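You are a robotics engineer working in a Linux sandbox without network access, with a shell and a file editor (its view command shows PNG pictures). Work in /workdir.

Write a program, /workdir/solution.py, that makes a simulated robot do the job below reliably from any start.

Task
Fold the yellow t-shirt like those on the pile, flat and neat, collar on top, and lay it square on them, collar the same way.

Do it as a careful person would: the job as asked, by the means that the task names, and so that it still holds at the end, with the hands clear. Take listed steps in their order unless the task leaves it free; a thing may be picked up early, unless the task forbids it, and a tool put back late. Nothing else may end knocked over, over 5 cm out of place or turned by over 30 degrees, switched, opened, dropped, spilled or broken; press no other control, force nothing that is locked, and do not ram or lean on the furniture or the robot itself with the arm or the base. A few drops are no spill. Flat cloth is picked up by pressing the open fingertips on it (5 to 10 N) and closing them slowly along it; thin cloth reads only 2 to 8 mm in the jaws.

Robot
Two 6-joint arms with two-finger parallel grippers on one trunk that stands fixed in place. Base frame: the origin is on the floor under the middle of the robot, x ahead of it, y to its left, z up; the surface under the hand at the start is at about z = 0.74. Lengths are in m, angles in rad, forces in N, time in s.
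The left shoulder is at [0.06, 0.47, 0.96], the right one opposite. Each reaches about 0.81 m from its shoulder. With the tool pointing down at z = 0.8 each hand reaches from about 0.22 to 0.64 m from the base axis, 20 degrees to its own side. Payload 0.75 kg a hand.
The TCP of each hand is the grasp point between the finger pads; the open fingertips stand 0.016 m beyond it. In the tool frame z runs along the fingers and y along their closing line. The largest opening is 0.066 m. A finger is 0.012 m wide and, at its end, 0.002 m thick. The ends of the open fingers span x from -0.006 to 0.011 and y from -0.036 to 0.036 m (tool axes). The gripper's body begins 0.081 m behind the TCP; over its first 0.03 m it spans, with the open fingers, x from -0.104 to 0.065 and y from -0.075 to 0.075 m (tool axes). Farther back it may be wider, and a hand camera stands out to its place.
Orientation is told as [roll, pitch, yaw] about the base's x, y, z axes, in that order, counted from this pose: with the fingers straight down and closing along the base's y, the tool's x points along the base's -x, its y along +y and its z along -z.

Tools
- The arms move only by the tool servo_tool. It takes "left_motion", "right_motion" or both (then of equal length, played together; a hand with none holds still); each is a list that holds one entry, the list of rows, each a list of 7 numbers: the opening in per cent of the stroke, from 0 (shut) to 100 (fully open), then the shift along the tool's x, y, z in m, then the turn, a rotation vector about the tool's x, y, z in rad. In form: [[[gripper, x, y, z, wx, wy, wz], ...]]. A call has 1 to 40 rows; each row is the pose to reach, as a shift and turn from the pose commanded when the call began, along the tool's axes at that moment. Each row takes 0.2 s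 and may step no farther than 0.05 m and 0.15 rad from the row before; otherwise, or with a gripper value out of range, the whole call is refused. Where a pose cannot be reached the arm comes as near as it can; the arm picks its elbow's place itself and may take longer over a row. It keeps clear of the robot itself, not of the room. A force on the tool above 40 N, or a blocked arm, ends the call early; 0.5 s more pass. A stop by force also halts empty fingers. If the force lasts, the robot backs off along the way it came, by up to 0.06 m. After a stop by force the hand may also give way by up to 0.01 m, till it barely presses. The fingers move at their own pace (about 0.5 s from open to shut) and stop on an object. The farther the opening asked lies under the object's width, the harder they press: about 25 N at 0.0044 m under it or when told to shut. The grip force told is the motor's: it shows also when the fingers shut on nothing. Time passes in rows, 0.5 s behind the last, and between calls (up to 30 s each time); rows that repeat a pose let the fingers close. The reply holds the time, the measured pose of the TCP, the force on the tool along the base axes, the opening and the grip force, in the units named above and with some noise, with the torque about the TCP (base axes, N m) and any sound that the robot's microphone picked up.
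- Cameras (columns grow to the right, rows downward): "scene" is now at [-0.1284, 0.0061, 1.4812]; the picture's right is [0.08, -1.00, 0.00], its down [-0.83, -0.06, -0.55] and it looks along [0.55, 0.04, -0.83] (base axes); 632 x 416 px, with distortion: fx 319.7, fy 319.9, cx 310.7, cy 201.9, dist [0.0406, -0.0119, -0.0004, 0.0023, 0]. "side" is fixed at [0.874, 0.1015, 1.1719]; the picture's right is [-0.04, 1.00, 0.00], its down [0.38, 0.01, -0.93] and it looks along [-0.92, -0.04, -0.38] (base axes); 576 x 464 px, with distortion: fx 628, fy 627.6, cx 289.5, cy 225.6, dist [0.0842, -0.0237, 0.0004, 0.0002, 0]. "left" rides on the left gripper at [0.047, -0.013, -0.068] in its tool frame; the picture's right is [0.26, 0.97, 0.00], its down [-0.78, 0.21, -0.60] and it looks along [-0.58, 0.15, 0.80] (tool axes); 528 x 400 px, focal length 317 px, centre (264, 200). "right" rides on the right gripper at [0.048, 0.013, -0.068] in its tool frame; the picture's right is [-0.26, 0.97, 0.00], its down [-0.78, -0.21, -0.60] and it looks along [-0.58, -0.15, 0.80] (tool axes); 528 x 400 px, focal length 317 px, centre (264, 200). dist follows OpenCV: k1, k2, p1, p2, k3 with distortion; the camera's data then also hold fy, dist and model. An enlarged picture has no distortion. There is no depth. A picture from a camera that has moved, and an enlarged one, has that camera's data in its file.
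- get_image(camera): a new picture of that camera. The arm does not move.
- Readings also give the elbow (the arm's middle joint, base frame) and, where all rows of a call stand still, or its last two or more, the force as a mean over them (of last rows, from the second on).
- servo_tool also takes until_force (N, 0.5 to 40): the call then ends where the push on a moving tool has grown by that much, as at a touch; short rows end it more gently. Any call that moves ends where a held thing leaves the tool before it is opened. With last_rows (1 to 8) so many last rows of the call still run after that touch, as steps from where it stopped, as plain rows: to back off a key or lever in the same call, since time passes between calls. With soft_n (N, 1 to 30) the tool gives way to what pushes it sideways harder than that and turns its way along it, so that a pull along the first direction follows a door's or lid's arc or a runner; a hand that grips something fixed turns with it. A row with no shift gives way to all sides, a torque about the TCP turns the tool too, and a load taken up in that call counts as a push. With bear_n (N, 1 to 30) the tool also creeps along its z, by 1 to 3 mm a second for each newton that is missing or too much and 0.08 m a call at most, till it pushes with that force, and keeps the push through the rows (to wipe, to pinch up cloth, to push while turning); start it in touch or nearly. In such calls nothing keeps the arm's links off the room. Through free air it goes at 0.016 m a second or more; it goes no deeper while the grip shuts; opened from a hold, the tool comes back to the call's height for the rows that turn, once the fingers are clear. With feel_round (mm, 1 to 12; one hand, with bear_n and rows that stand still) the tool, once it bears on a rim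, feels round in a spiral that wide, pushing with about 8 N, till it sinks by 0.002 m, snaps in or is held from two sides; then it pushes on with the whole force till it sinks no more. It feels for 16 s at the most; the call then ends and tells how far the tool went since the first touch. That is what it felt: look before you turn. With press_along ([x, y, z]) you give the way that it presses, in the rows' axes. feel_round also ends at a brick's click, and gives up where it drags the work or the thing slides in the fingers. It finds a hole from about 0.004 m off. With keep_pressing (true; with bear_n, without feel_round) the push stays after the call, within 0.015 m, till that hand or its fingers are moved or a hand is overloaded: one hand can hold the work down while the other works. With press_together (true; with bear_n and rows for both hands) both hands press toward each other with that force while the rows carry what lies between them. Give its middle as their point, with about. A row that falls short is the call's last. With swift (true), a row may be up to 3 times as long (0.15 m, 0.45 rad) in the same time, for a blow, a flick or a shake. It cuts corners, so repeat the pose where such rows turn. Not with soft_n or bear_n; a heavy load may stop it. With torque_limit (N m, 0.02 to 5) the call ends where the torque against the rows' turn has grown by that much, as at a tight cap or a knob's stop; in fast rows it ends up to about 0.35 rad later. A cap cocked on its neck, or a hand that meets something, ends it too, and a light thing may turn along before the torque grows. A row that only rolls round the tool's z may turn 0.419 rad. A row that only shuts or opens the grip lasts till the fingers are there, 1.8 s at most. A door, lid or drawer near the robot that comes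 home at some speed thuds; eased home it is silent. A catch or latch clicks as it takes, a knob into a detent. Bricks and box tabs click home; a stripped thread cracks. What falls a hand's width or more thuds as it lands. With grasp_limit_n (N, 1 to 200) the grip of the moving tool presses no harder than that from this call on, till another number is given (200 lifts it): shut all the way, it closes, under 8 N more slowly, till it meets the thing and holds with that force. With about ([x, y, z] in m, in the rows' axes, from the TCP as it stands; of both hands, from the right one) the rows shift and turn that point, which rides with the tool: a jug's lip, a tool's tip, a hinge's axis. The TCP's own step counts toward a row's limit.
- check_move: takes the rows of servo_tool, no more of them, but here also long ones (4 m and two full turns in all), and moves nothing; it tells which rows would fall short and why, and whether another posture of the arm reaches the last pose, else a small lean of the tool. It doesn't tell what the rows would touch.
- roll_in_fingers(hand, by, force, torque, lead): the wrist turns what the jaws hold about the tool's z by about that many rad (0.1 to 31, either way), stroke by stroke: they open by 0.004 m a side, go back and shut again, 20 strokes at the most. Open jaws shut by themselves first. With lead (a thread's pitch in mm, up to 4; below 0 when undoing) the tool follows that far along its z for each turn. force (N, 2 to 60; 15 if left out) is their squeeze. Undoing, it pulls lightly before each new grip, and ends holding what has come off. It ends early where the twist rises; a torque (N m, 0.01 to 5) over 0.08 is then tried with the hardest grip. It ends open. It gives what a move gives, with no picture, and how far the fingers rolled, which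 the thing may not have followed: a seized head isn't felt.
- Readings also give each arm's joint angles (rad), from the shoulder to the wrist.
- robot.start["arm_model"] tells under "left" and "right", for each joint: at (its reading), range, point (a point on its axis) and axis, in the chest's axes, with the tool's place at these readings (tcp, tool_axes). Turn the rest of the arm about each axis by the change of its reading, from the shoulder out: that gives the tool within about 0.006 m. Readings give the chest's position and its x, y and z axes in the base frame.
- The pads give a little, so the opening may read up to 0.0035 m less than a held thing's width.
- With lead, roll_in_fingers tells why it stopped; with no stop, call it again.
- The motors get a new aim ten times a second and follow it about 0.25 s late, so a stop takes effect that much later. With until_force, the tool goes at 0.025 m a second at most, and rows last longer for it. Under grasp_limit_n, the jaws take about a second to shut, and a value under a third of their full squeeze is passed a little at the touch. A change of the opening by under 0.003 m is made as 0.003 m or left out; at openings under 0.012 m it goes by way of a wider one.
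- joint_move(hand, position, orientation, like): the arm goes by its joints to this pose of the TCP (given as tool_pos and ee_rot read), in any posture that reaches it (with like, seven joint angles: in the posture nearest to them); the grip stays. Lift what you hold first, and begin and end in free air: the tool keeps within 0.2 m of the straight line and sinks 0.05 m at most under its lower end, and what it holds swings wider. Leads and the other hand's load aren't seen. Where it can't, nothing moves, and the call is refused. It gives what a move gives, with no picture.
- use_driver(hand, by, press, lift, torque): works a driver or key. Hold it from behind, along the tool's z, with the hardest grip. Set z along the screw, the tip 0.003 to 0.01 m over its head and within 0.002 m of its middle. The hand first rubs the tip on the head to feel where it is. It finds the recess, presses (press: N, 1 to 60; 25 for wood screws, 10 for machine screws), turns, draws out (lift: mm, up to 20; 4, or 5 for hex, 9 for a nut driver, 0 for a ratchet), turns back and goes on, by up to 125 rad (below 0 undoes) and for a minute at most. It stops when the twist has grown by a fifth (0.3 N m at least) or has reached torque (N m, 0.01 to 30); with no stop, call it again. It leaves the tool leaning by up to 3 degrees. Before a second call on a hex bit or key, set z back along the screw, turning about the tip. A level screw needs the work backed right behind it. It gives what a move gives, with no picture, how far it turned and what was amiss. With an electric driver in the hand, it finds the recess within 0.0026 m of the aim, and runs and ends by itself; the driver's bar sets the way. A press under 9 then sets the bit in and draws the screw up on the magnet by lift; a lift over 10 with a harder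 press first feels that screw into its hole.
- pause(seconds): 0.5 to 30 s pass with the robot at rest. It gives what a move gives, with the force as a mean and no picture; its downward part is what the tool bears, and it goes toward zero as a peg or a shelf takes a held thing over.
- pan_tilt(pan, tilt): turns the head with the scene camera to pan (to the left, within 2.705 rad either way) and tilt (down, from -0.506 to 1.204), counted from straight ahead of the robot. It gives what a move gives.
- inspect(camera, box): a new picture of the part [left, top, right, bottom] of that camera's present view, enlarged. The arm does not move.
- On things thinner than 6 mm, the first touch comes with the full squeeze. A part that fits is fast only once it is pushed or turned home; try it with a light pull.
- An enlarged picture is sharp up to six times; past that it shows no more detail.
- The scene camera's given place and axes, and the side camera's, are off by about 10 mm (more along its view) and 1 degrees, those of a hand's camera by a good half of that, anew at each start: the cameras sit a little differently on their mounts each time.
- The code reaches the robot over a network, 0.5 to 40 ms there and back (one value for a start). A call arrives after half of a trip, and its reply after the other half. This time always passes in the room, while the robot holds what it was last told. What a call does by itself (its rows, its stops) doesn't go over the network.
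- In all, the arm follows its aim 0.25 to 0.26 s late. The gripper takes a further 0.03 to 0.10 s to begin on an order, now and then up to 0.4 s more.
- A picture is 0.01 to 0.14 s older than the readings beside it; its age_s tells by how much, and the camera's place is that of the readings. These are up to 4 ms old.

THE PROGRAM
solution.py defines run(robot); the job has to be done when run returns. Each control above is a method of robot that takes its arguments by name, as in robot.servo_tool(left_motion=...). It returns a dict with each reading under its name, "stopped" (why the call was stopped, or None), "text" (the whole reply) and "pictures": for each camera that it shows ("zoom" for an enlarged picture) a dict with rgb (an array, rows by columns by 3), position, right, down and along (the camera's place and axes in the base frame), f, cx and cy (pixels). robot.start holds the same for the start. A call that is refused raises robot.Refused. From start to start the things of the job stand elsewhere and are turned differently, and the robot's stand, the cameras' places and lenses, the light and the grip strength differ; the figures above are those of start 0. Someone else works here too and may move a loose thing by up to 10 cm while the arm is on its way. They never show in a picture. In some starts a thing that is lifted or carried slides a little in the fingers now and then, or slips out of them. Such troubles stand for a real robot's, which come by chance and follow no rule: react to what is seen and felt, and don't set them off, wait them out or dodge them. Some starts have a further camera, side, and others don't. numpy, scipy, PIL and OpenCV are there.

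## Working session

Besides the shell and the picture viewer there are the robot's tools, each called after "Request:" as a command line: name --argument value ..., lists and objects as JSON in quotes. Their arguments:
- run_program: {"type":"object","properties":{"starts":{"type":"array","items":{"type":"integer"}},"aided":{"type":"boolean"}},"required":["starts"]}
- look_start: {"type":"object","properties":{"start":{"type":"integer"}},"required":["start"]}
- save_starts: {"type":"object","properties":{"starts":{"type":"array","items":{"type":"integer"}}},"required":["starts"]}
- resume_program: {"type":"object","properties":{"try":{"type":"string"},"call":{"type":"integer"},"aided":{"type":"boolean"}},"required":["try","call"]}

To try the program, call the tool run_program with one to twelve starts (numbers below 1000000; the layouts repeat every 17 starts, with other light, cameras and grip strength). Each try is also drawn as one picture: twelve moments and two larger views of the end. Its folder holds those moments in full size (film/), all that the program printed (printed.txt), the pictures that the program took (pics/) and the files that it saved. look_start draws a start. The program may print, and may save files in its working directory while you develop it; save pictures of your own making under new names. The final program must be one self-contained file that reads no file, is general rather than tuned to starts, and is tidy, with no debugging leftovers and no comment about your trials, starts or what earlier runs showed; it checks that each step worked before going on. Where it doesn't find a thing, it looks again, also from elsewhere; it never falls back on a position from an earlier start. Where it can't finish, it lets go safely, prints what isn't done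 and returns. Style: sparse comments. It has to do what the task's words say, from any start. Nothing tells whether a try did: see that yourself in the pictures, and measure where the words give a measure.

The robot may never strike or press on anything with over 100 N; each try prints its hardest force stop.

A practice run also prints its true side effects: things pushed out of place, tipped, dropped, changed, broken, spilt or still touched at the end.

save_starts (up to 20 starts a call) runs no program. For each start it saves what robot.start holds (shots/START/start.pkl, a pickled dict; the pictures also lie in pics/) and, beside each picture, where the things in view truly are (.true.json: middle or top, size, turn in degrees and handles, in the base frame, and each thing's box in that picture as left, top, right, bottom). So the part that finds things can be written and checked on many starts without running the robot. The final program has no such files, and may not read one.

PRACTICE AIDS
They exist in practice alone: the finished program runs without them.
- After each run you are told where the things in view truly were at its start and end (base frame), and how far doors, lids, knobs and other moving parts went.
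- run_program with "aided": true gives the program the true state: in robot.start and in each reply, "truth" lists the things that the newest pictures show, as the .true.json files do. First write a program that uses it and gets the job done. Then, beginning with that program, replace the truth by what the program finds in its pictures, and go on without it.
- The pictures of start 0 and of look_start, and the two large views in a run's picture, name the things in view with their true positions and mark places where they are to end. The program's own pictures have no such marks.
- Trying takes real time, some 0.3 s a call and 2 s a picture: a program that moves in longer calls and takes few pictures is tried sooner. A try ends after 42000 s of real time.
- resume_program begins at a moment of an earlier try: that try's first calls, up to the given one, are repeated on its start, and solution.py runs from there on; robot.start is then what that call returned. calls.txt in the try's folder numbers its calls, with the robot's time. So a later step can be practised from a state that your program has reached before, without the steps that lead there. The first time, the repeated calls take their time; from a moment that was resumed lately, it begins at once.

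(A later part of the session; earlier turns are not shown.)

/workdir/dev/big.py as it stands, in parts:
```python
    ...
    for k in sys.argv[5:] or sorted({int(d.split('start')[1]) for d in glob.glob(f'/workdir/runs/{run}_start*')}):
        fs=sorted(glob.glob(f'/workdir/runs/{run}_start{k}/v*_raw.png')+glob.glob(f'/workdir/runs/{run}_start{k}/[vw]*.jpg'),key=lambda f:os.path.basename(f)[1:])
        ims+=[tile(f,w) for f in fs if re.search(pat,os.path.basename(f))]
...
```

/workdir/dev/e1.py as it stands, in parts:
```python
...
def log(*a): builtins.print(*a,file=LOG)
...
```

View /workdir/dev/s.png

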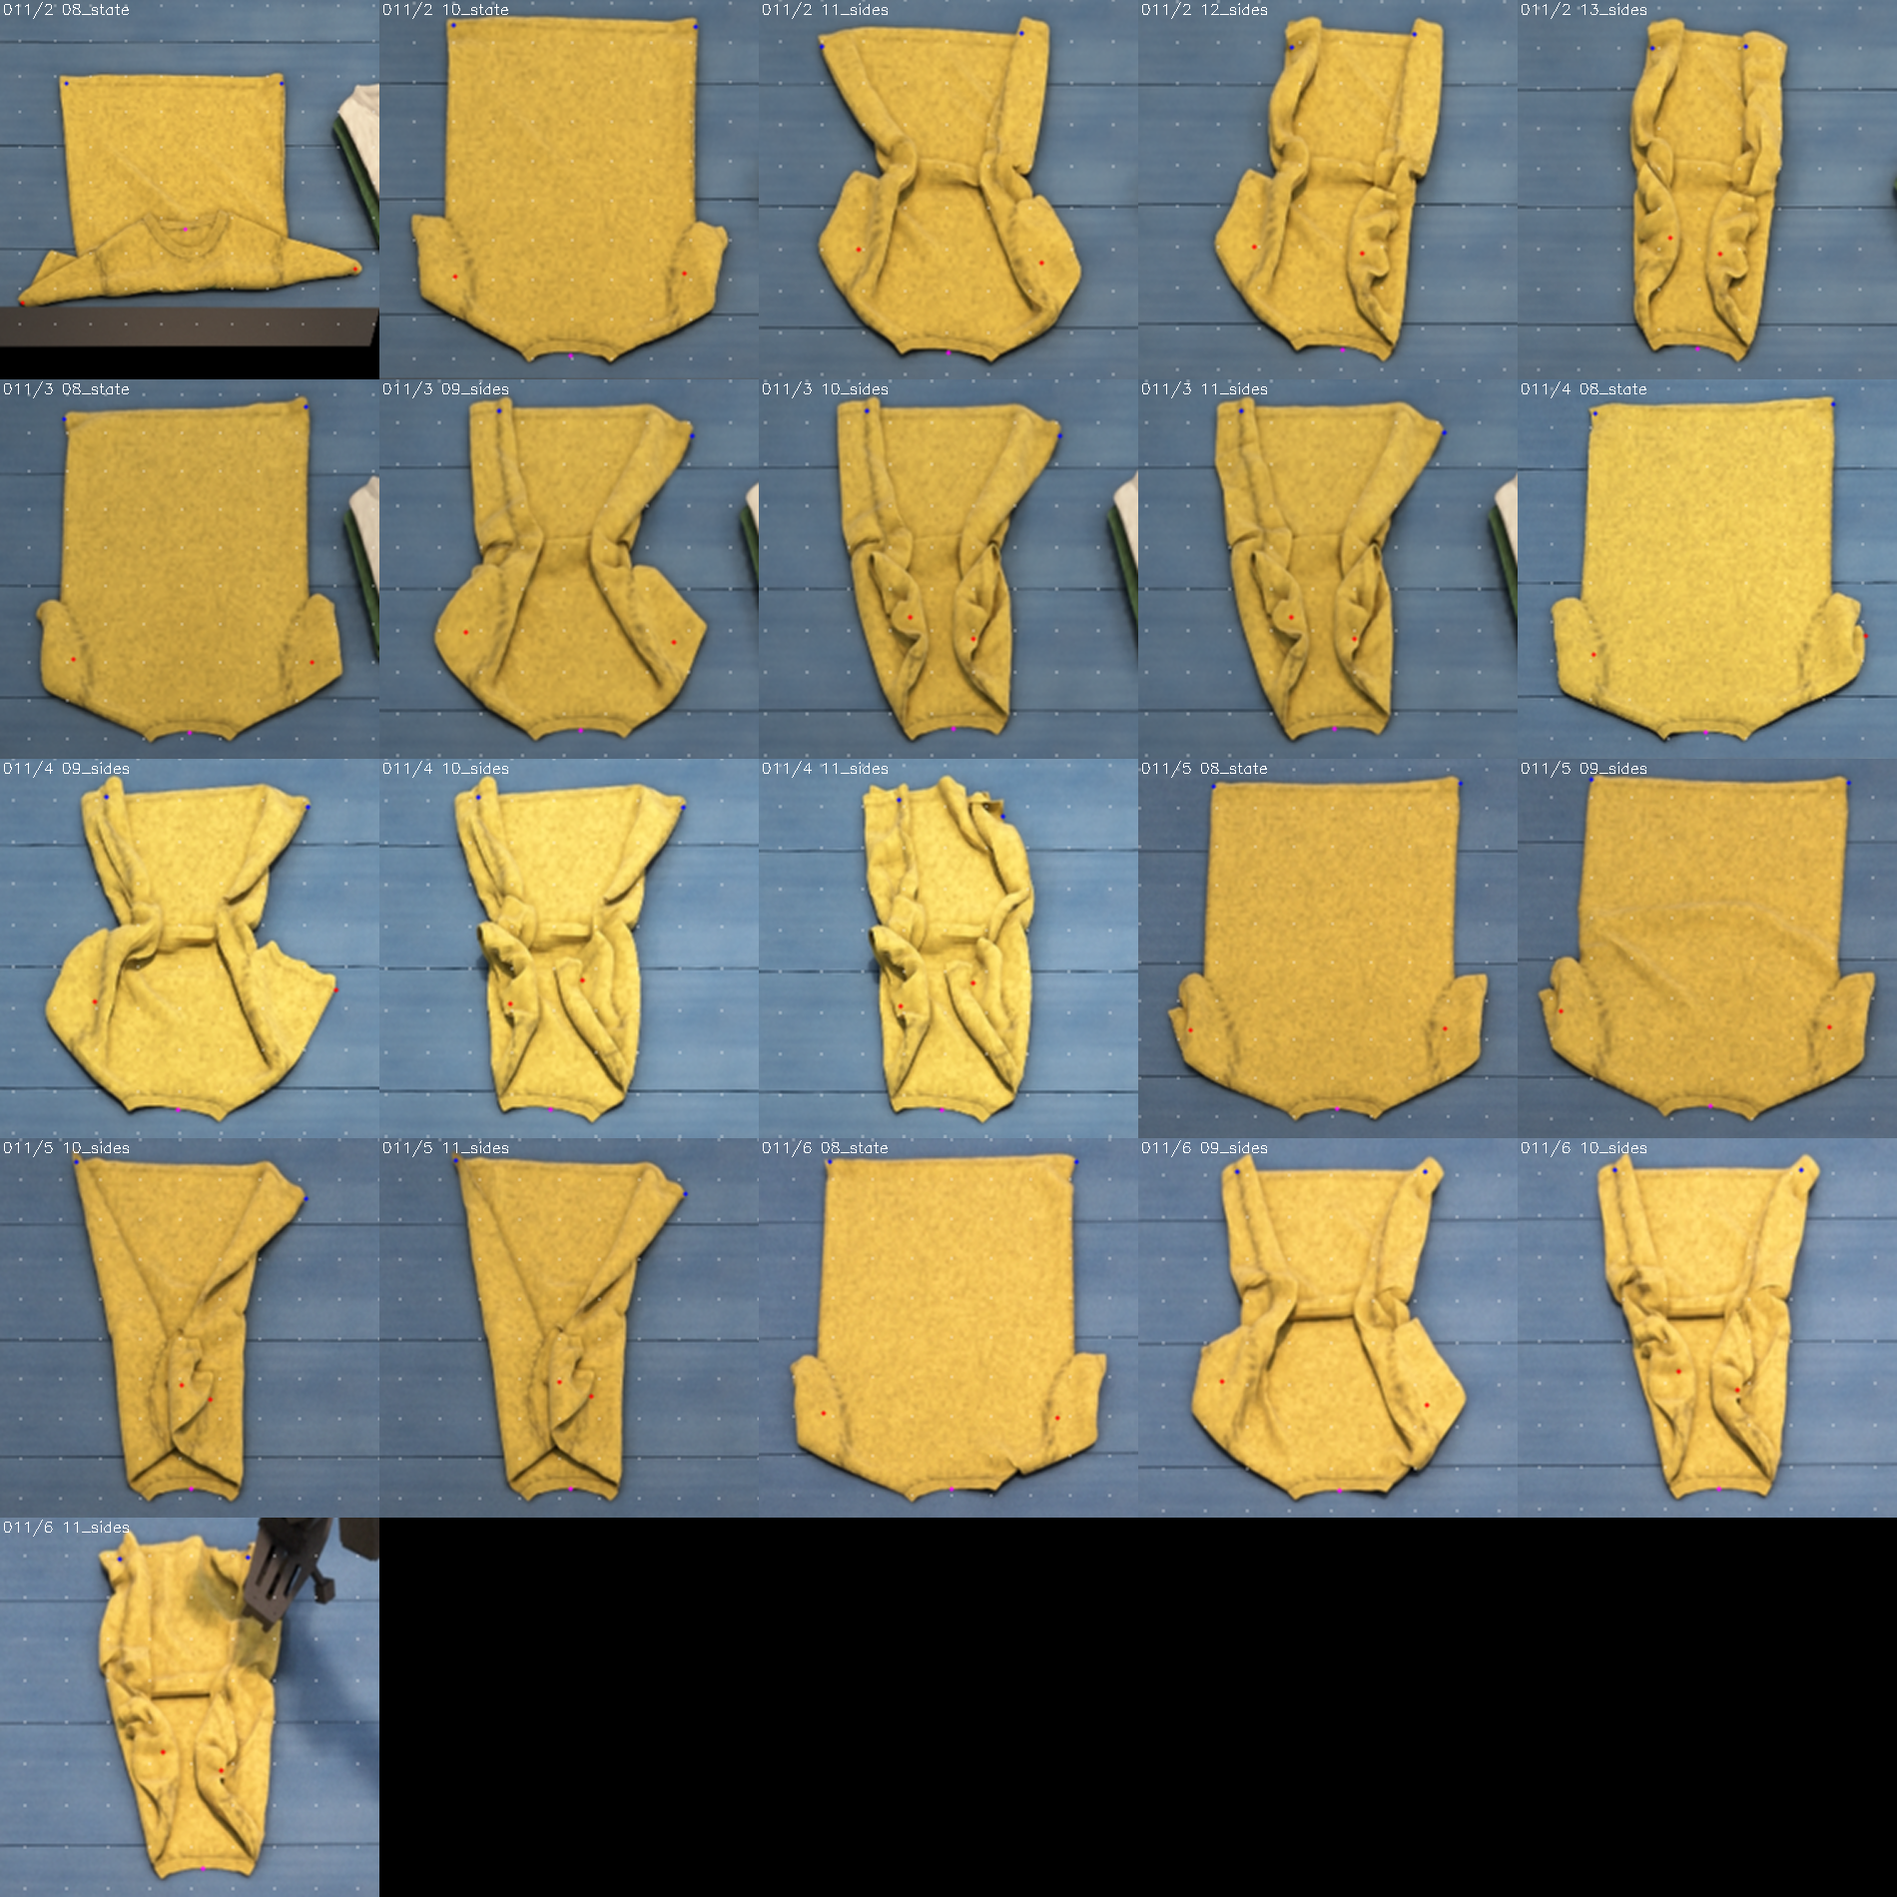

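```bash
cd /workdir/dev; python3 big.py 011 '(sides|raised_raw|landed|bundle_raw|failed)' 6 316 6 9 10 11 13 16; cd ../runs; for k in 5 6 7 9 10 11 13 16; do echo "=== $k"; grep -E 'STOP|LOST|setback|FAILED|shut|clasp|above|beyond|print share|score' 011_start$k/log.txt | cut -c1-150 | awk '{printf "%s | ", $0} END {print ""}' | sed 's/ real=[0-9]* *//g; s/the commanded pose[^|]*//g'; done
```

```text
=== 5
whole score 0.18 yoke 0.0 [0.099 0.165] 135 | hem score 0.45 | sleeve score 0.56 | shut 1 t=19.0| shut 0 t=30.5| whole score 0.53 yoke 0.92 [0.494 0.159] 38 | hem score 0.72 | sleeve score 0.98 | shut 2 t=46.1| whole score 0.38 yoke 0.0 [ 0.067 -0.015] -174 | hem score 0.98 | sleeve score 0.79 | shut 1 t=60.9| print share 0.0 | whole score 0.77 yoke 0.98 [0.262 0.006] 179 | LOST t=76.3| setback the cloth slipped | shut 0 t=88.1| LOST t=110.4| setback the cloth slipped | clasp down t=117.7|    above nominal {'left': np.float64(-0.0012), 'right': np.float64(-0.0042)} | STOP t=118.8stopped in row 3 (left hand): the force on the tool passed its limit at 40 N (the readings are from after the stop); the comman | FAILED a move was stopped | 
=== 6
whole score 0.16 yoke 0.0 [0.049 0.006] -169 | hem score 0.41 | sleeve score 0.53 | shut 2 t=23.7| shut 2 t=40.5| whole score 0.5 yoke 0.67 [0.488 0.178] 36 | hem score 0.66 | sleeve score 0.98 | shut 2 t=57.9| whole score 0.46 yoke 0.0 [0.098 0.001] -176 | hem score 0.99 | sleeve score 0.79 | shut 1 t=73.2| print share 0.0 | whole score 0.75 yoke 0.92 [0.259 0.006] 180 | shut 1 t=88.6| shut 1 t=104.2| shut 1 t=120.1| shut 2 t=137.4| shut 1 t=143.1| clasp down t=157.5|    above nominal {'right': np.float64(0.0042)} | STOP t=158.4stopped in row 2 (right hand): the force on the tool passed its limit at 40 N (the readings are from after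 the stop); the comma | FAILED a move was stopped | 
=== 7
whole score 0.16 yoke 0.0 [0.255 0.333] 115 | hem score 0.42 | sleeve score 0.54 | shut 0 t=20.3| whole score 0.27 yoke 0.87 [0.377 0.405] 139 | hem score 0.66 | sleeve score 0.67 | shut 1 t=35.0| shut 1 t=46.1| whole score 0.51 yoke 0.8 [ 0.469 -0.112] -45 | hem score 0.64 | sleeve score 0.97 | shut 0 t=65.9| whole score 0.58 yoke 0.0 [0.129 0.058] 173 | hem score 1.0 | sleeve score 0.79 | shut 2 t=82.0| print share 0.14909090909090908 | shut 2 t=103.0| print share 0.0 | whole score 0.51 yoke 0.99 [0.313 0.038] 172 | hem score 0.97 | sleeve score 0.78 | shut 1 t=119.7| whole score 0.22 yoke 0.61 [0.518 0.391] 23 | FAILED the shirt would not lie flat | 
=== 9
whole score 0.17 yoke 0.0 [0.227 0.357] 121 | hem score 0.43 | sleeve score 0.54 | shut 1 t=19.9| shut 2 t=32.6| whole score 0.5 yoke 0.85 [0.499 0.188] 27 | hem score 0.66 | sleeve score 0.97 | shut 0 t=48.2| whole score 0.53 yoke 0.0 [0.155 0.111] 172 | hem score 0.99 | sleeve score 0.8 | shut 0 t=63.9| print share 0.0 | whole score 0.74 yoke 0.98 [0.265 0.051] 178 | shut 2 t=83.8| shut 0 t=110.8| shut 2 t=133.7| STOP t=147.7stopped in row 3 (left hand): the force on the tool passed its limit at 41 N (the readings are from after the stop); the comman | FAILED a move was stopped | 
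=== 10
whole score 0.18 yoke 0.0 [0.103 0.195] 151 | hem score 0.47 | sleeve score 0.58 | shut 1 t=18.7| shut 1 t=30.1| whole score 0.47 yoke 0.85 [0.508 0.168] 30 | hem score 0.66 | sleeve score 0.98 | shut 2 t=50.2| whole score 0.54 yoke 0.0 [0.157 0.029] 175 | hem score 0.98 | sleeve score 0.8 | shut 0 t=65.0| print share 0.0 | whole score 0.79 yoke 0.92 [0.265 0.017] 178 | LOST t=85.2| setback the cloth slipped | shut 0 t=101.0| shut 0 t=113.2| LOST t=121.6| FAILED the cloth slipped | 
=== 11
whole score 0.18 yoke 0.0 [ 0.217 -0.116] -135 | hem score 0.47 | sleeve score 0.6 | shut 2 t=18.6| shut 2 t=33.9| whole score 0.54 yoke 0.93 [0.495 0.155] 39 | hem score 0.65 | sleeve score 0.98 | shut 1 t=49.5| whole score 0.49 yoke 0.0 [0.141 0.059] 170 | hem score 0.98 | sleeve score 0.8 | shut 0 t=64.0| print share 0.0 | whole score 0.72 yoke 0.98 [0.262 0.022] 177 | shut 1 t=79.9| shut 0 t=104.7| shut 2 t=126.2| STOP t=141.2stopped in row 3 (left hand): the force on the tool passed its limit at 40 N (the readings are from after the stop); the comman | FAILED a move was stopped | 
=== 13
whole score 0.17 yoke 0.0 [0.175 0.351] 132 | hem score 0.44 | sleeve score 0.56 | shut 2 t=19.2| shut 1 t=30.0| whole score 0.5 yoke 0.0 [0.128 0.05 ] -179 | hem score 1.0 | sleeve score 0.79 | shut 1 t=44.2| print share 0.0 | whole score 0.77 yoke 0.99 [0.266 0.007] 179 | LOST t=63.5| setback the cloth slipped | shut 1 t=70.9| shut 2 t=93.4| clasp down t=107.5|    above nominal {'left': np.float64(-0.0011), 'right': np.float64(-0.0068)} | STOP t=108.5stopped in row 3 (left hand): the force on the tool passed its limit at 40 N (the readings are from after the stop); the comman | FAILED a move was stopped | 
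=== 16
whole score 0.16 yoke 0.0 [0.291 0.384] 117 | hem score 0.43 | sleeve score 0.54 | shut 1 t=18.1| shut 2 t=29.0| whole score 0.5 yoke 0.0 [0.125 0.1  ] -180 | hem score 1.0 | sleeve score 0.78 | LOST t=45.6| setback the cloth slipped | whole score 0.51 yoke 0.0 [0.134 0.097] -179 | hem score 0.99 | sleeve score 0.78 | LOST t=54.0| setback the cloth slipped | whole score 0.51 yoke 0.0 [0.145 0.093] -179 | hem score 0.99 | sleeve score 0.77 | shut 2 t=63.8| print share 0.0 | whole score 0.74 yoke 0.99 [0.269 0.068] 178 | shut 2 t=84.1| STOP t=86.7stopped in row 1 (right hand): the held thing left the tool; | setback a move was stopped | shut 2 t=104.3| shut 1 t=122.7| clasp down t=138.4|    above nominal {'left': np.float64(0.0004), 'right': np.float64(-0.0003)} | STOP t=139.4stopped in row 3 (left hand): the force on the tool passed its limit at 40 N (the readings are from after the stop); the comman | FAILED a move was stopped | 
```

View /workdir/dev/s.png

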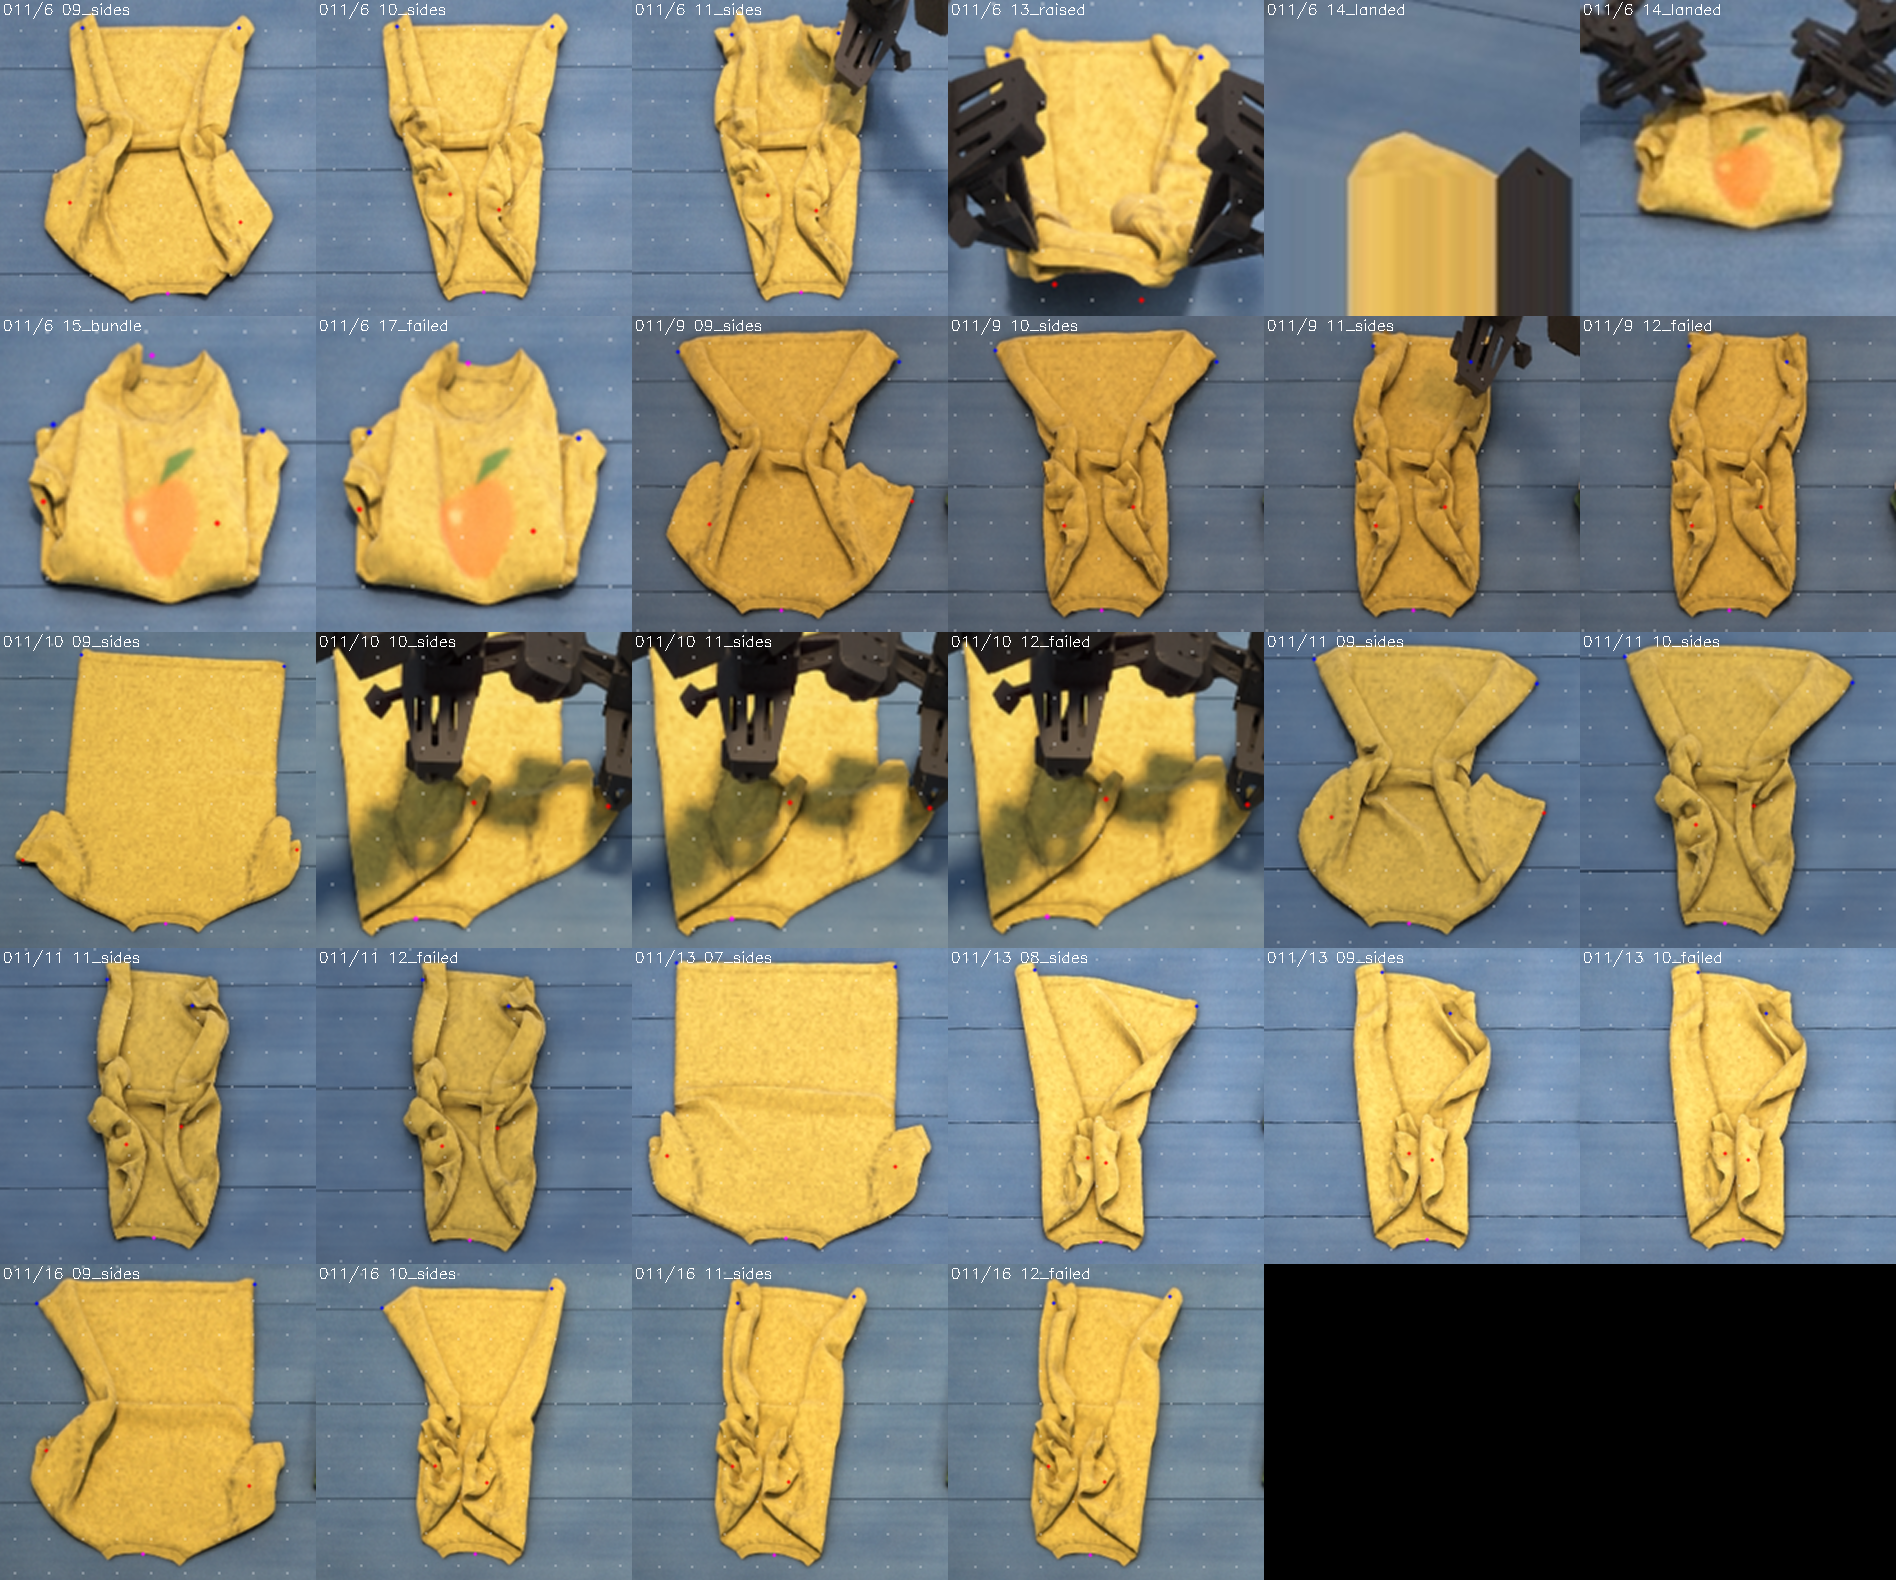

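```bash
cd /workdir/dev; python3 big.py 011 '(raised|landed|bundle)' 5 380 2 6; cd ../runs; tail -42 011_start10/calls.txt | cut -c1-200; grep -v truth 011_start10/log.txt | tail -32 | cut -c1-200
```

```text
76 75.8 s check_move
77 78.3 s servo_tool
78 79.2 s servo_tool
79 85.2 s servo_tool
80 90.7 s servo_tool
81 92.3 s servo_tool
82 92.3 s get_image
83 92.4 s inspect
84 92.5 s check_move
85 94.2 s servo_tool
86 95.1 s servo_tool
87 101.0 s servo_tool
88 103.8 s servo_tool
89 104.7 s servo_tool
90 105.8 s servo_tool
91 106.5 s servo_tool
92 107.3 s servo_tool
93 108.0 s servo_tool
94 109.1 s servo_tool
95 109.8 s servo_tool
96 109.9 s get_image
97 110.0 s inspect
98 110.0 s check_move
99 111.2 s servo_tool
100 112.5 s servo_tool
101 113.2 s servo_tool
102 114.4 s servo_tool
103 115.1 s servo_tool
104 116.3 s servo_tool
105 117.0 s servo_tool
106 117.0 s get_image
107 117.1 s inspect
108 117.2 s check_move
109 118.5 s servo_tool
110 119.7 s servo_tool
111 120.4 s servo_tool
112 121.6 s servo_tool
113 122.7 s servo_tool
114 124.0 s servo_tool
115 124.0 s get_image
116 124.0 s inspect
117 124.1 s check_move
v09_sides area 0.1432
   profile left [np.float64(0.178), np.float64(0.242), np.float64(0.242), np.float64(0.208), np.float64(0.167), np.float64(0.164), np.float64(0.162), np.float64(0.158)]
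   profile right [np.float64(0.164), np.float64(0.202), np.float64(0.204), np.float64(0.186), np.float64(0.162), np.float64(0.161), np.float64(0.165), np.float64(0.168)]
flaps {'left': ((array([0.376, 0.242]), np.float64(-1.6071272610858265)), array([ 0.36670633, -0.01369343])), 'right': ((array([ 0.374, -0.182]), np.float64(1.5344653925039666)), array([0.38089131, 0.
down t=95.1 real=3181  
     l [0.3764, 0.2407, 0.7588] err [ 5 -2  6] rerr 0.01 F [0.8, -0.6, 5.8] w 0.0298 0.5
     r [0.3764, -0.1818, 0.7562] err [2 5 7] rerr 0.02 F [-1.1, 0.4, 6.3] w 0.03 1.0
shut 0 t=101.0 real=3534  
     l [0.3714, 0.2424, 0.7657] err [-4  1 -7] rerr 0.02 F [0.1, -0.4, -4.3] w 0.0037 7.8
     r [0.3714, -0.1834, 0.7619] err [-3 -2 -8] rerr 0.02 F [-0.4, 0.4, -4.1] w 0.0025 33.2
   set down left off [21. -1.] z 0.7957
   set down right off [   6. -215.] z 0.7686
v10_sides area 0.0589
   profile left [np.float64(0.058), np.float64(0.068), np.float64(0.074), np.float64(0.082), np.float64(0.086), np.float64(0.093), np.float64(0.0), np.float64(0.0)]
   profile right [np.float64(0.156), np.float64(0.214), np.float64(0.227), np.float64(0.206), np.float64(0.162), np.float64(0.128), np.float64(0.0), np.float64(0.0)]
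flaps {'right': ((array([ 0.378, -0.2  ]), np.float64(1.5344653925039662)), array([0.38618752, 0.02526034]))}
down t=112.5 real=3930  
     r [0.3899, -0.2034, 0.7689] err [23 -9 -8] rerr 0.11 F [-0.1, -19.0, -15.1] w 0.0295 0.1
shut 0 t=113.2 real=3933  
     r [0.3899, -0.2033, 0.7689] err [ 12  -4 -14] rerr 0.11 F [0.9, -17.8, -16.9] w 0.0295 0.0
   set down right off [   3. -229.] z 0.769
v11_sides area 0.0592
half -0.06717386994016812 {'left': array([0.33460889, 0.07834134]), 'right': array([ 0.32515796, -0.18167862])}
down t=119.7 real=4042  
     l [0.3965, -0.0121, 0.8038] err [155 -83  55] rerr 1.56 F [-3.1, 18.8, 14.9] w 0.0298 0.1
closed t=120.4 real=4044  
     l [0.3964, -0.012, 0.8038] err [155 -83  24] rerr 1.56 F [1.3, 12.1, 15.3] w 0.0298 0.0
LOST t=121.6 real=4054  
     l [0.3958, -0.011, 0.8037] err [134 -62  -7] rerr 1.56 F [3.7, 9.2, 15.0] w 0.0 25.4
     r [0.3898, -0.2018, 0.7689] err [ 100  298 -311] rerr 1.45 F [-0.8, -20.8, -13.7] w 0.0295 0.1
FAILED the cloth slipped
v12_failed area 0.0588
```

View /workdir/dev/s.png

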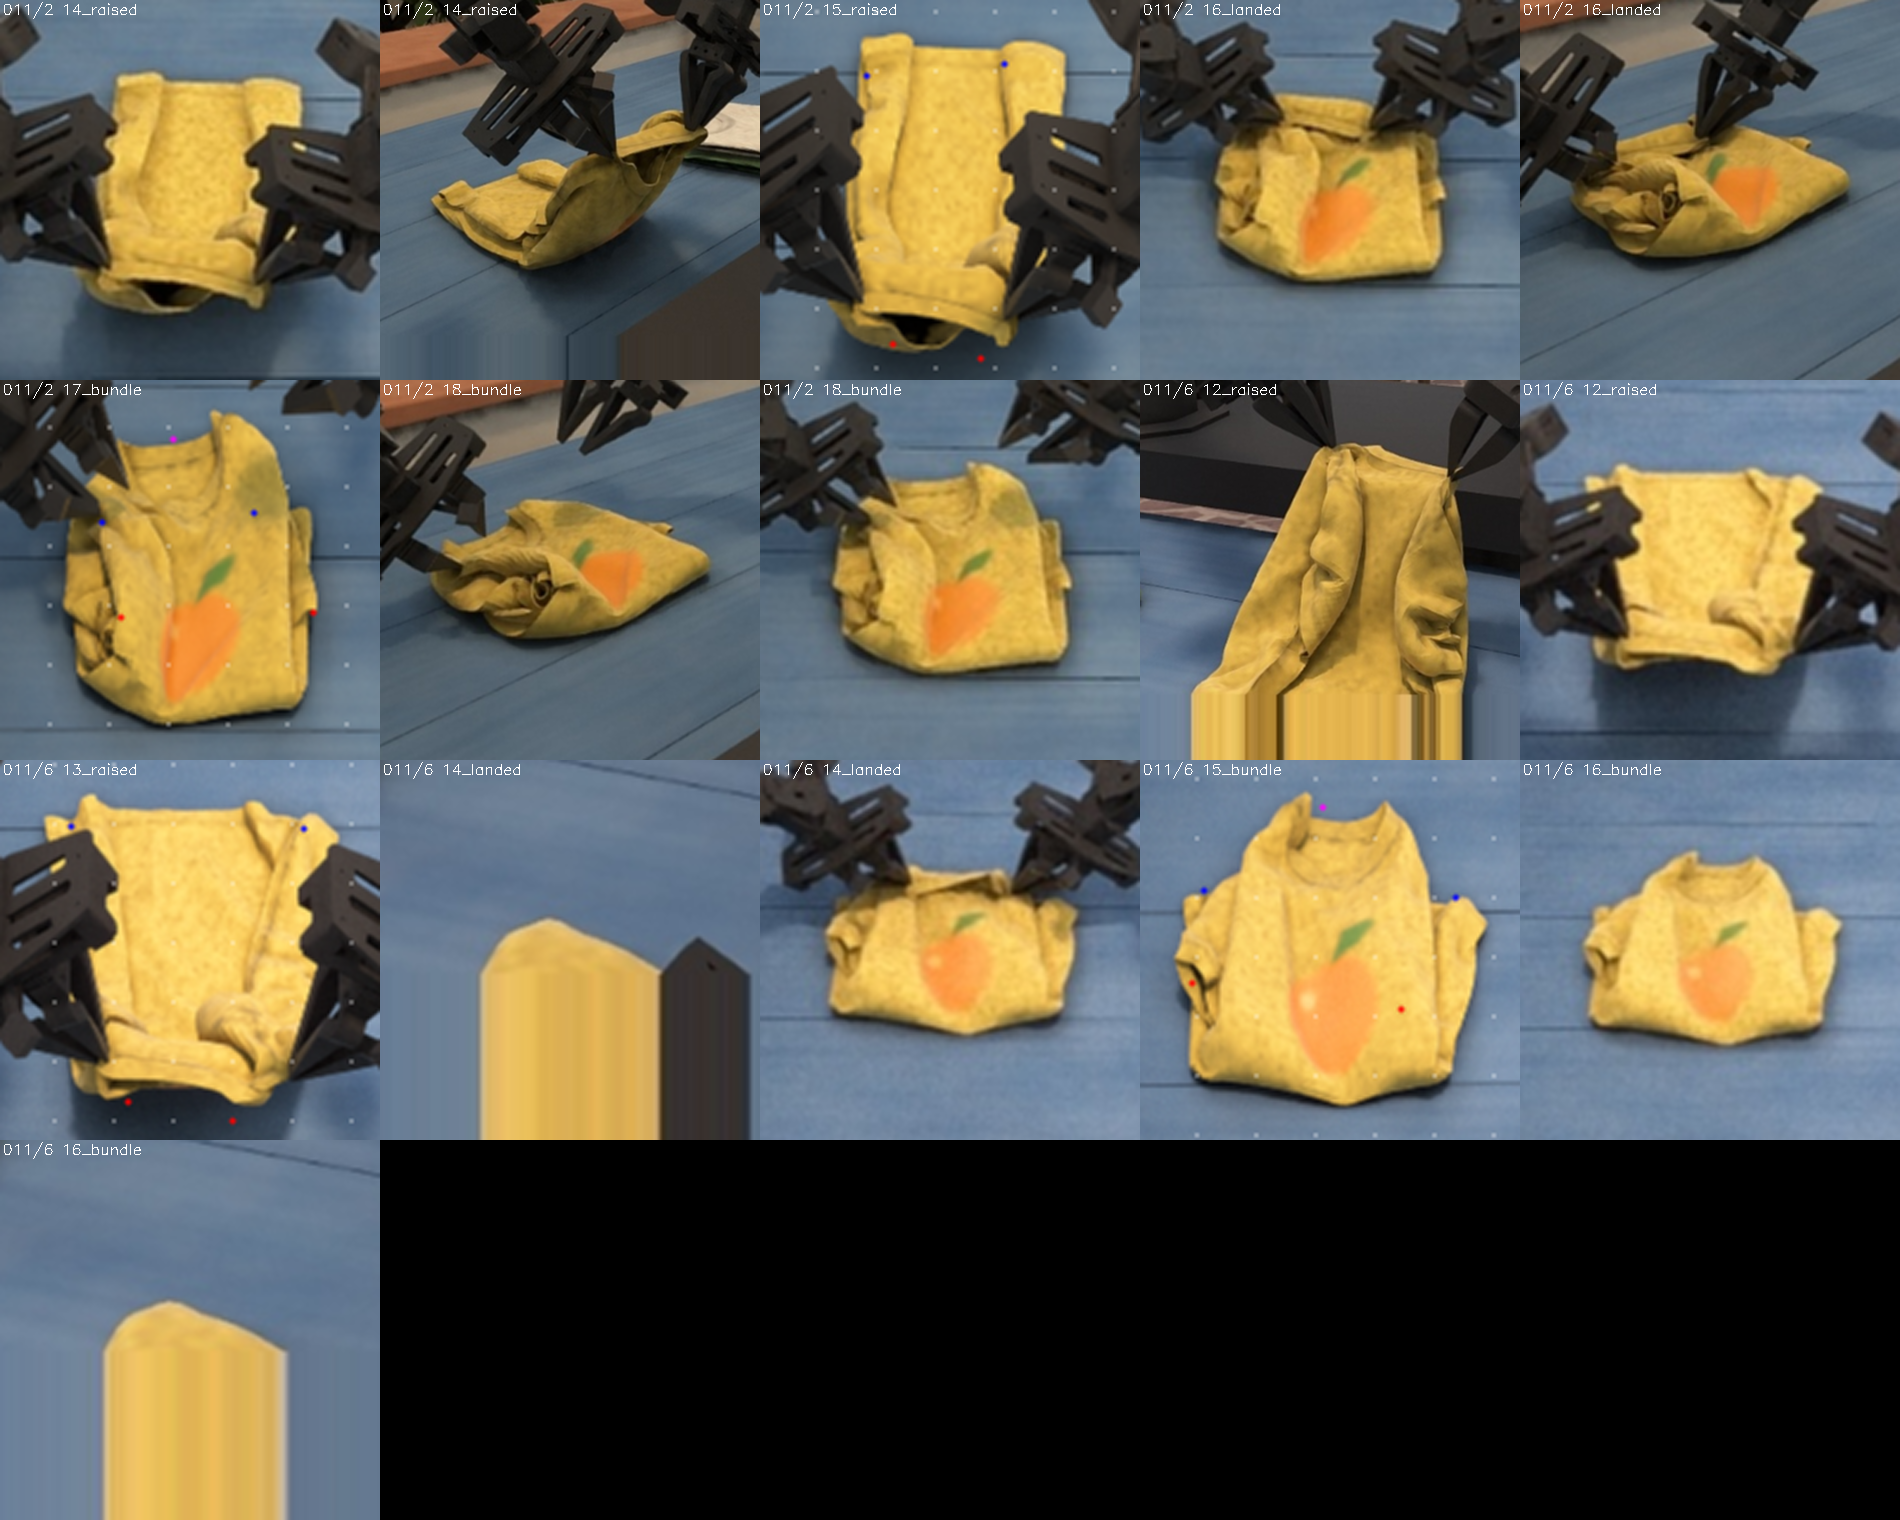

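```bash
cd /workdir/runs; for d in 007_start*; do echo $d $(ls $d | grep -E '^[vw].*(jpg|raw.png)' | sed 's/_raw.png//; s/.jpg//' | tail -14 | tr '\n' ' '); done; python3 - <<'E'
import re,glob
for d in sorted(glob.glob('011_start*')):
    L=open(d+'/log.txt').read().split('\n')
    i=0
    for i,l in enumerate(L):
        if l.startswith('down'):
            t0=float(re.search(r't=([\d.]+)',l).group(1)); dn={}
            j=i+1
            while L[j].startswith('     ') and L[j][5] in 'lr': 
                m=re.match(r'\s+(\w) (\[.*?\]) err (\[.*?\]) rerr \S+ F (\[.*?\]) w (\S+) (\S+)',L[j]); dn[m[1]]=m; j+=1
            while not re.match('shut|LOST|STOP',L[j]): j+=1
            tag=L[j][:6]; t1=float(re.search(r't=([\d.]+)',L[j]).group(1)); j+=1
            while L[j].startswith('     ') and L[j][5] in 'lr' and L[j][6]==' ':
                m=re.match(r'\s+(\w) (\[.*?\]) err (\[.*?\]) rerr \S+ F (\[.*?\]) w (\S+) (\S+)',L[j]); j+=1
                if m[1] in dn and (float(m[5])<0.001): print(d[9:],tag,'%.1f'%(t1-t0),m[1],dn[m[1]][2],dn[m[1]][3],dn[m[1]][4],'->',m[2],m[5],m[6])
E
for k in 5 13; do grep -E 'profile|flaps|set down' 011_start$k/log.txt | sed 's/np.float64//g; s/array//g' | cut -c1-230; done
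```

```text
007_start0 v06_state v07_held v08_state v09_drawn v10_state v11_held v12_state v13_held v14_state v15_failed w05_held w07_held w11_held w13_held
007_start10 v04_drawn v05_held v06_state v07_drawn v08_state v09_drawn v10_held v11_state v12_held v13_state v14_failed w05_held w10_held w12_held
007_start11 v13_strip v14_bundle v15_lifted v16_over v17_draped v18_stacked v19_end w05_held w07_held w09_hem w15_lifted w16_over w17_draped w19_end
007_start14 v13_strip v14_bundle v15_lifted v16_over v17_draped v18_stacked v19_end w05_held w07_held w09_hem w15_lifted w16_over w17_draped w19_end
007_start2 v03_state v04_drawn v05_state v06_drawn v07_state v08_drawn v09_state v10_held v11_state v12_hem v13_state v14_failed w10_held w12_hem
007_start3 v05_state v06_state v07_drawn v08_state v09_drawn v10_state v11_drawn v12_state v13_drawn v14_held v15_state v16_failed w04_held w14_held
007_start4 v04_drawn v05_held v06_state v07_held v08_state v09_drawn v10_state v11_drawn v12_held v13_state v14_failed w05_held w07_held w12_held
007_start5 v01_state v02_drawn v03_state v04_drawn v05_held v06_state v07_drawn v08_state v09_drawn v10_held v11_state v12_failed w05_held w10_held
007_start6 v03_state v04_drawn v05_held v06_state v07_drawn v08_state v09_drawn v10_held v11_state v12_drawn v13_state v14_failed w05_held w10_held
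007_start7 v01_state v02_drawn v03_state v04_drawn v05_held v06_state v07_drawn v08_state v09_drawn v10_held v11_state v12_failed w05_held w10_held
007_start8 v01_state v02_drawn v03_state v04_drawn v05_state v06_drawn v07_state v08_drawn v09_state v10_drawn v11_held v12_state v13_failed w11_held
007_start9 v01_state v02_drawn v03_state v04_drawn v05_held v06_state v07_drawn v08_held v09_state v10_drawn v11_state v12_failed w05_held w08_held
0 STOP t 2.5 r [0.3457, 0.0453, 0.7603] [ 6  1 11] [-1.3, -1.3, 8.5] -> [0.3427, 0.0387, 0.7916] 0.0 19.7
10 LOST t 6.0 r [0.481, -0.1366, 0.7572] [2 6 7] [0.1, 1.7, 3.4] -> [0.4774, -0.1416, 0.7573] 0.0001 0.1
10 LOST t 1.9 l [0.3965, -0.0121, 0.8038] [155 -83  55] [-3.1, 18.8, 14.9] -> [0.3958, -0.011, 0.8037] 0.0 25.4
13 LOST t 6.4 r [0.485, -0.1489, 0.757] [-1  5  9] [-5.0, -2.1, 8.2] -> [0.4799, -0.1503, 0.7577] 0.0 0.0
16 LOST t 2.0 r [0.5247, -0.0547, 0.756] [ 2 -1  7] [-2.5, -2.5, 3.3] -> [0.5186, -0.0547, 0.7906] 0.0 26.0
16 LOST t 1.1 r [0.5304, -0.0504, 0.7549] [-3  3  3] [-8.4, -6.3, 4.9] -> [0.5325, -0.0478, 0.7549] 0.0 25.3
3 LOST t 1.6 r [0.6293, -0.1498, 0.7562] [0 7 5] [-1.2, 0.3, 2.7] -> [0.6302, -0.1505, 0.7496] 0.0 21.9
5 LOST t 1.8 r [0.4793, -0.1468, 0.758] [3 5 6] [2.0, 1.0, 2.8] -> [0.4745, -0.1507, 0.7577] 0.0 23.9
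5 LOST t 5.7 l [0.6305, 0.124, 0.7565] [-2  0 -1] [-10.6, 4.6, 3.8] -> [0.6332, 0.1205, 0.7546] 0.0 0.7
   profile left [(0.177), (0.202), (0.208), (0.195), (0.163), (0.163), (0.16), (0.159)]
   profile right [(0.175), (0.197), (0.201), (0.203), (0.158), (0.159), (0.16), (0.163)]
flaps {'left': ((([0.486, 0.156]), (-1.5891138578064274)), ([0.48403354, 0.04865791])), 'right': ((([ 0.48 , -0.148]), (1.5524787957833657)), ([ 0.4818089 , -0.04925887]))}
   profile left [(0.165), (0.202), (0.211), (0.197), (0.165), (0.165), (0.16), (0.157)]
   profile right [(0.175), (0.194), (0.201), (0.205), (0.162), (0.163), (0.166), (0.167)]
flaps {'left': ((([0.392, 0.202]), (-1.5891138578064274)), ([0.38841178, 0.0061317 ])), 'right': ((([ 0.398, -0.188]), (1.5524787957833657)), ([ 0.40132899, -0.0062823 ]))}
   set down left off [10. -4.] z 0.7856
   set down right off [ 1. -1.] z 0.7694
   profile left [(0.065), (0.072), (0.077), (0.088), (0.099), (0.11), (0.121), (0.133)]
   profile right [(0.084), (0.083), (0.083), (0.084), (0.087), (0.1), (0.146), (0.155)]
flaps {'left': ((([0.634, 0.116]), (-1.2691138578064272)), ([0.63331501, 0.07860867])), 'right': ((([ 0.624, -0.144]), (1.392478795783365)), ([ 0.62556577, -0.05853045]))}
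   profile left [(0.178), (0.197), (0.199), (0.184), (0.163), (0.162), (0.163), (0.163)]
   profile right [(0.178), (0.199), (0.213), (0.206), (0.162), (0.163), (0.162), (0.161)]
flaps {'left': ((([0.488, 0.156]), (-1.585983048843529)), ([0.48641317, 0.05152003])), 'right': ((([ 0.484, -0.15 ]), (1.5556096047462642)), ([ 0.48560303, -0.04445327]))}
   profile left [(0.158), (0.197), (0.201), (0.186), (0.165), (0.165), (0.165), (0.165)]
   profile right [(0.172), (0.197), (0.213), (0.21), (0.161), (0.162), (0.162), (0.161)]
flaps {'left': ((([0.392, 0.196]), (-1.5859830488435287)), ([0.3892427 , 0.01445388])), 'right': ((([ 0.392, -0.194]), (1.5556096047462642)), ([0.39498169, 0.00232036]))}
   set down left off [6. 3.] z 0.7718
   set down right off [ 3. -2.] z 0.7703
   profile left [(0.078), (0.079), (0.082), (0.086), (0.095), (0.104), (0.113), (0.121)]
   profile right [(0.078), (0.076), (0.073), (0.082), (0.097), (0.122), (0.153), (0.155)]
flaps {'left': ((([0.628, 0.108]), (-1.2659830488435284)), ([0.62758424, 0.08062555])), 'right': ((([ 0.616, -0.144]), (1.3956096047462647)), ([ 0.61735994, -0.05445918]))}
   set down left off [-1.  4.] z 0.7655
   set down right off [-0. -0.] z 0.7677
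```

```bash
cd /workdir/dev; python3 big.py 007 '(strip_raw|bundle_raw|lifted|over|draped|stacked_raw)' 5 380 11 14; python3 - <<'E'
import cv2
a=cv2.imread('/workdir/dev/s.png'); print(a.shape)
E
sed -n '/def stack/,/^def run/p' job_007.py
```

```text
(1520, 1900, 3)
    def stack(self, frame):
        view = self.look('bundle')
        local = frame.local(view.points)
        near = np.percentile(local[:, 0], 0.5)
        middle = np.mean(np.percentile(local[local[:, 0] < near + 0.08, 1], (2, 98)))
        half = (0.017, 0.017, 0.028, 0.028)[VARIANT % 4]
        inset = 0.02
        pile = self.pile = self.eyes.pile(0.78)
        self.pinch({'right': (frame(A(near + inset, middle)), frame.angle + np.pi / 2)}, opening=2 * half, z=TABLE + 0.004, rise=0.02)
        twist = self.yaw['right'] - frame.angle - np.pi
        R = tool(self.yaw['right'])
        at = self.tip('right')
        self.carry([{'right': (lift(at + A(0.03, -0.01), 0.9), R)}, {'right': (lift(at + A(0.05, -0.05), 1.07), R)}], step=0.04)
        shot(self, 'lifted')  #D
        self.yaw['right'] = pile.frame.angle + twist
        R = tool(self.yaw['right'])
        far, end = pile.frame(A(0.15, 0)), pile.frame(A(inset - pile.size[0] / 2, 0))
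        self.carry([{'right': (lift((at + far) / 2, 1.07), tool(self.yaw['right'] + np.pi / 2))}, {'right': (lift(far, 1.06), R)},
                    {'right': (None,), 'rows': 3}], step=0.04)
        shot(self, 'over')  #D
        way_down = trail(far, end, 1.02, pile.z + 0.012)
        self.carry([{'right': self.place('right', xy, z)} for xy, z in way_down[:-1]], step=0.03)
        shot(self, 'draped')  #D
        self.set_down({'right': (end, pile.z + 0.012)})
        self.let_go(60, {'right': -0.015 * way(pile.frame.angle)})
        keep(self, self.eyes.shirt(0.795), 'stacked')  #D
        shot(self, 'end')  #D


def run(robot):
```

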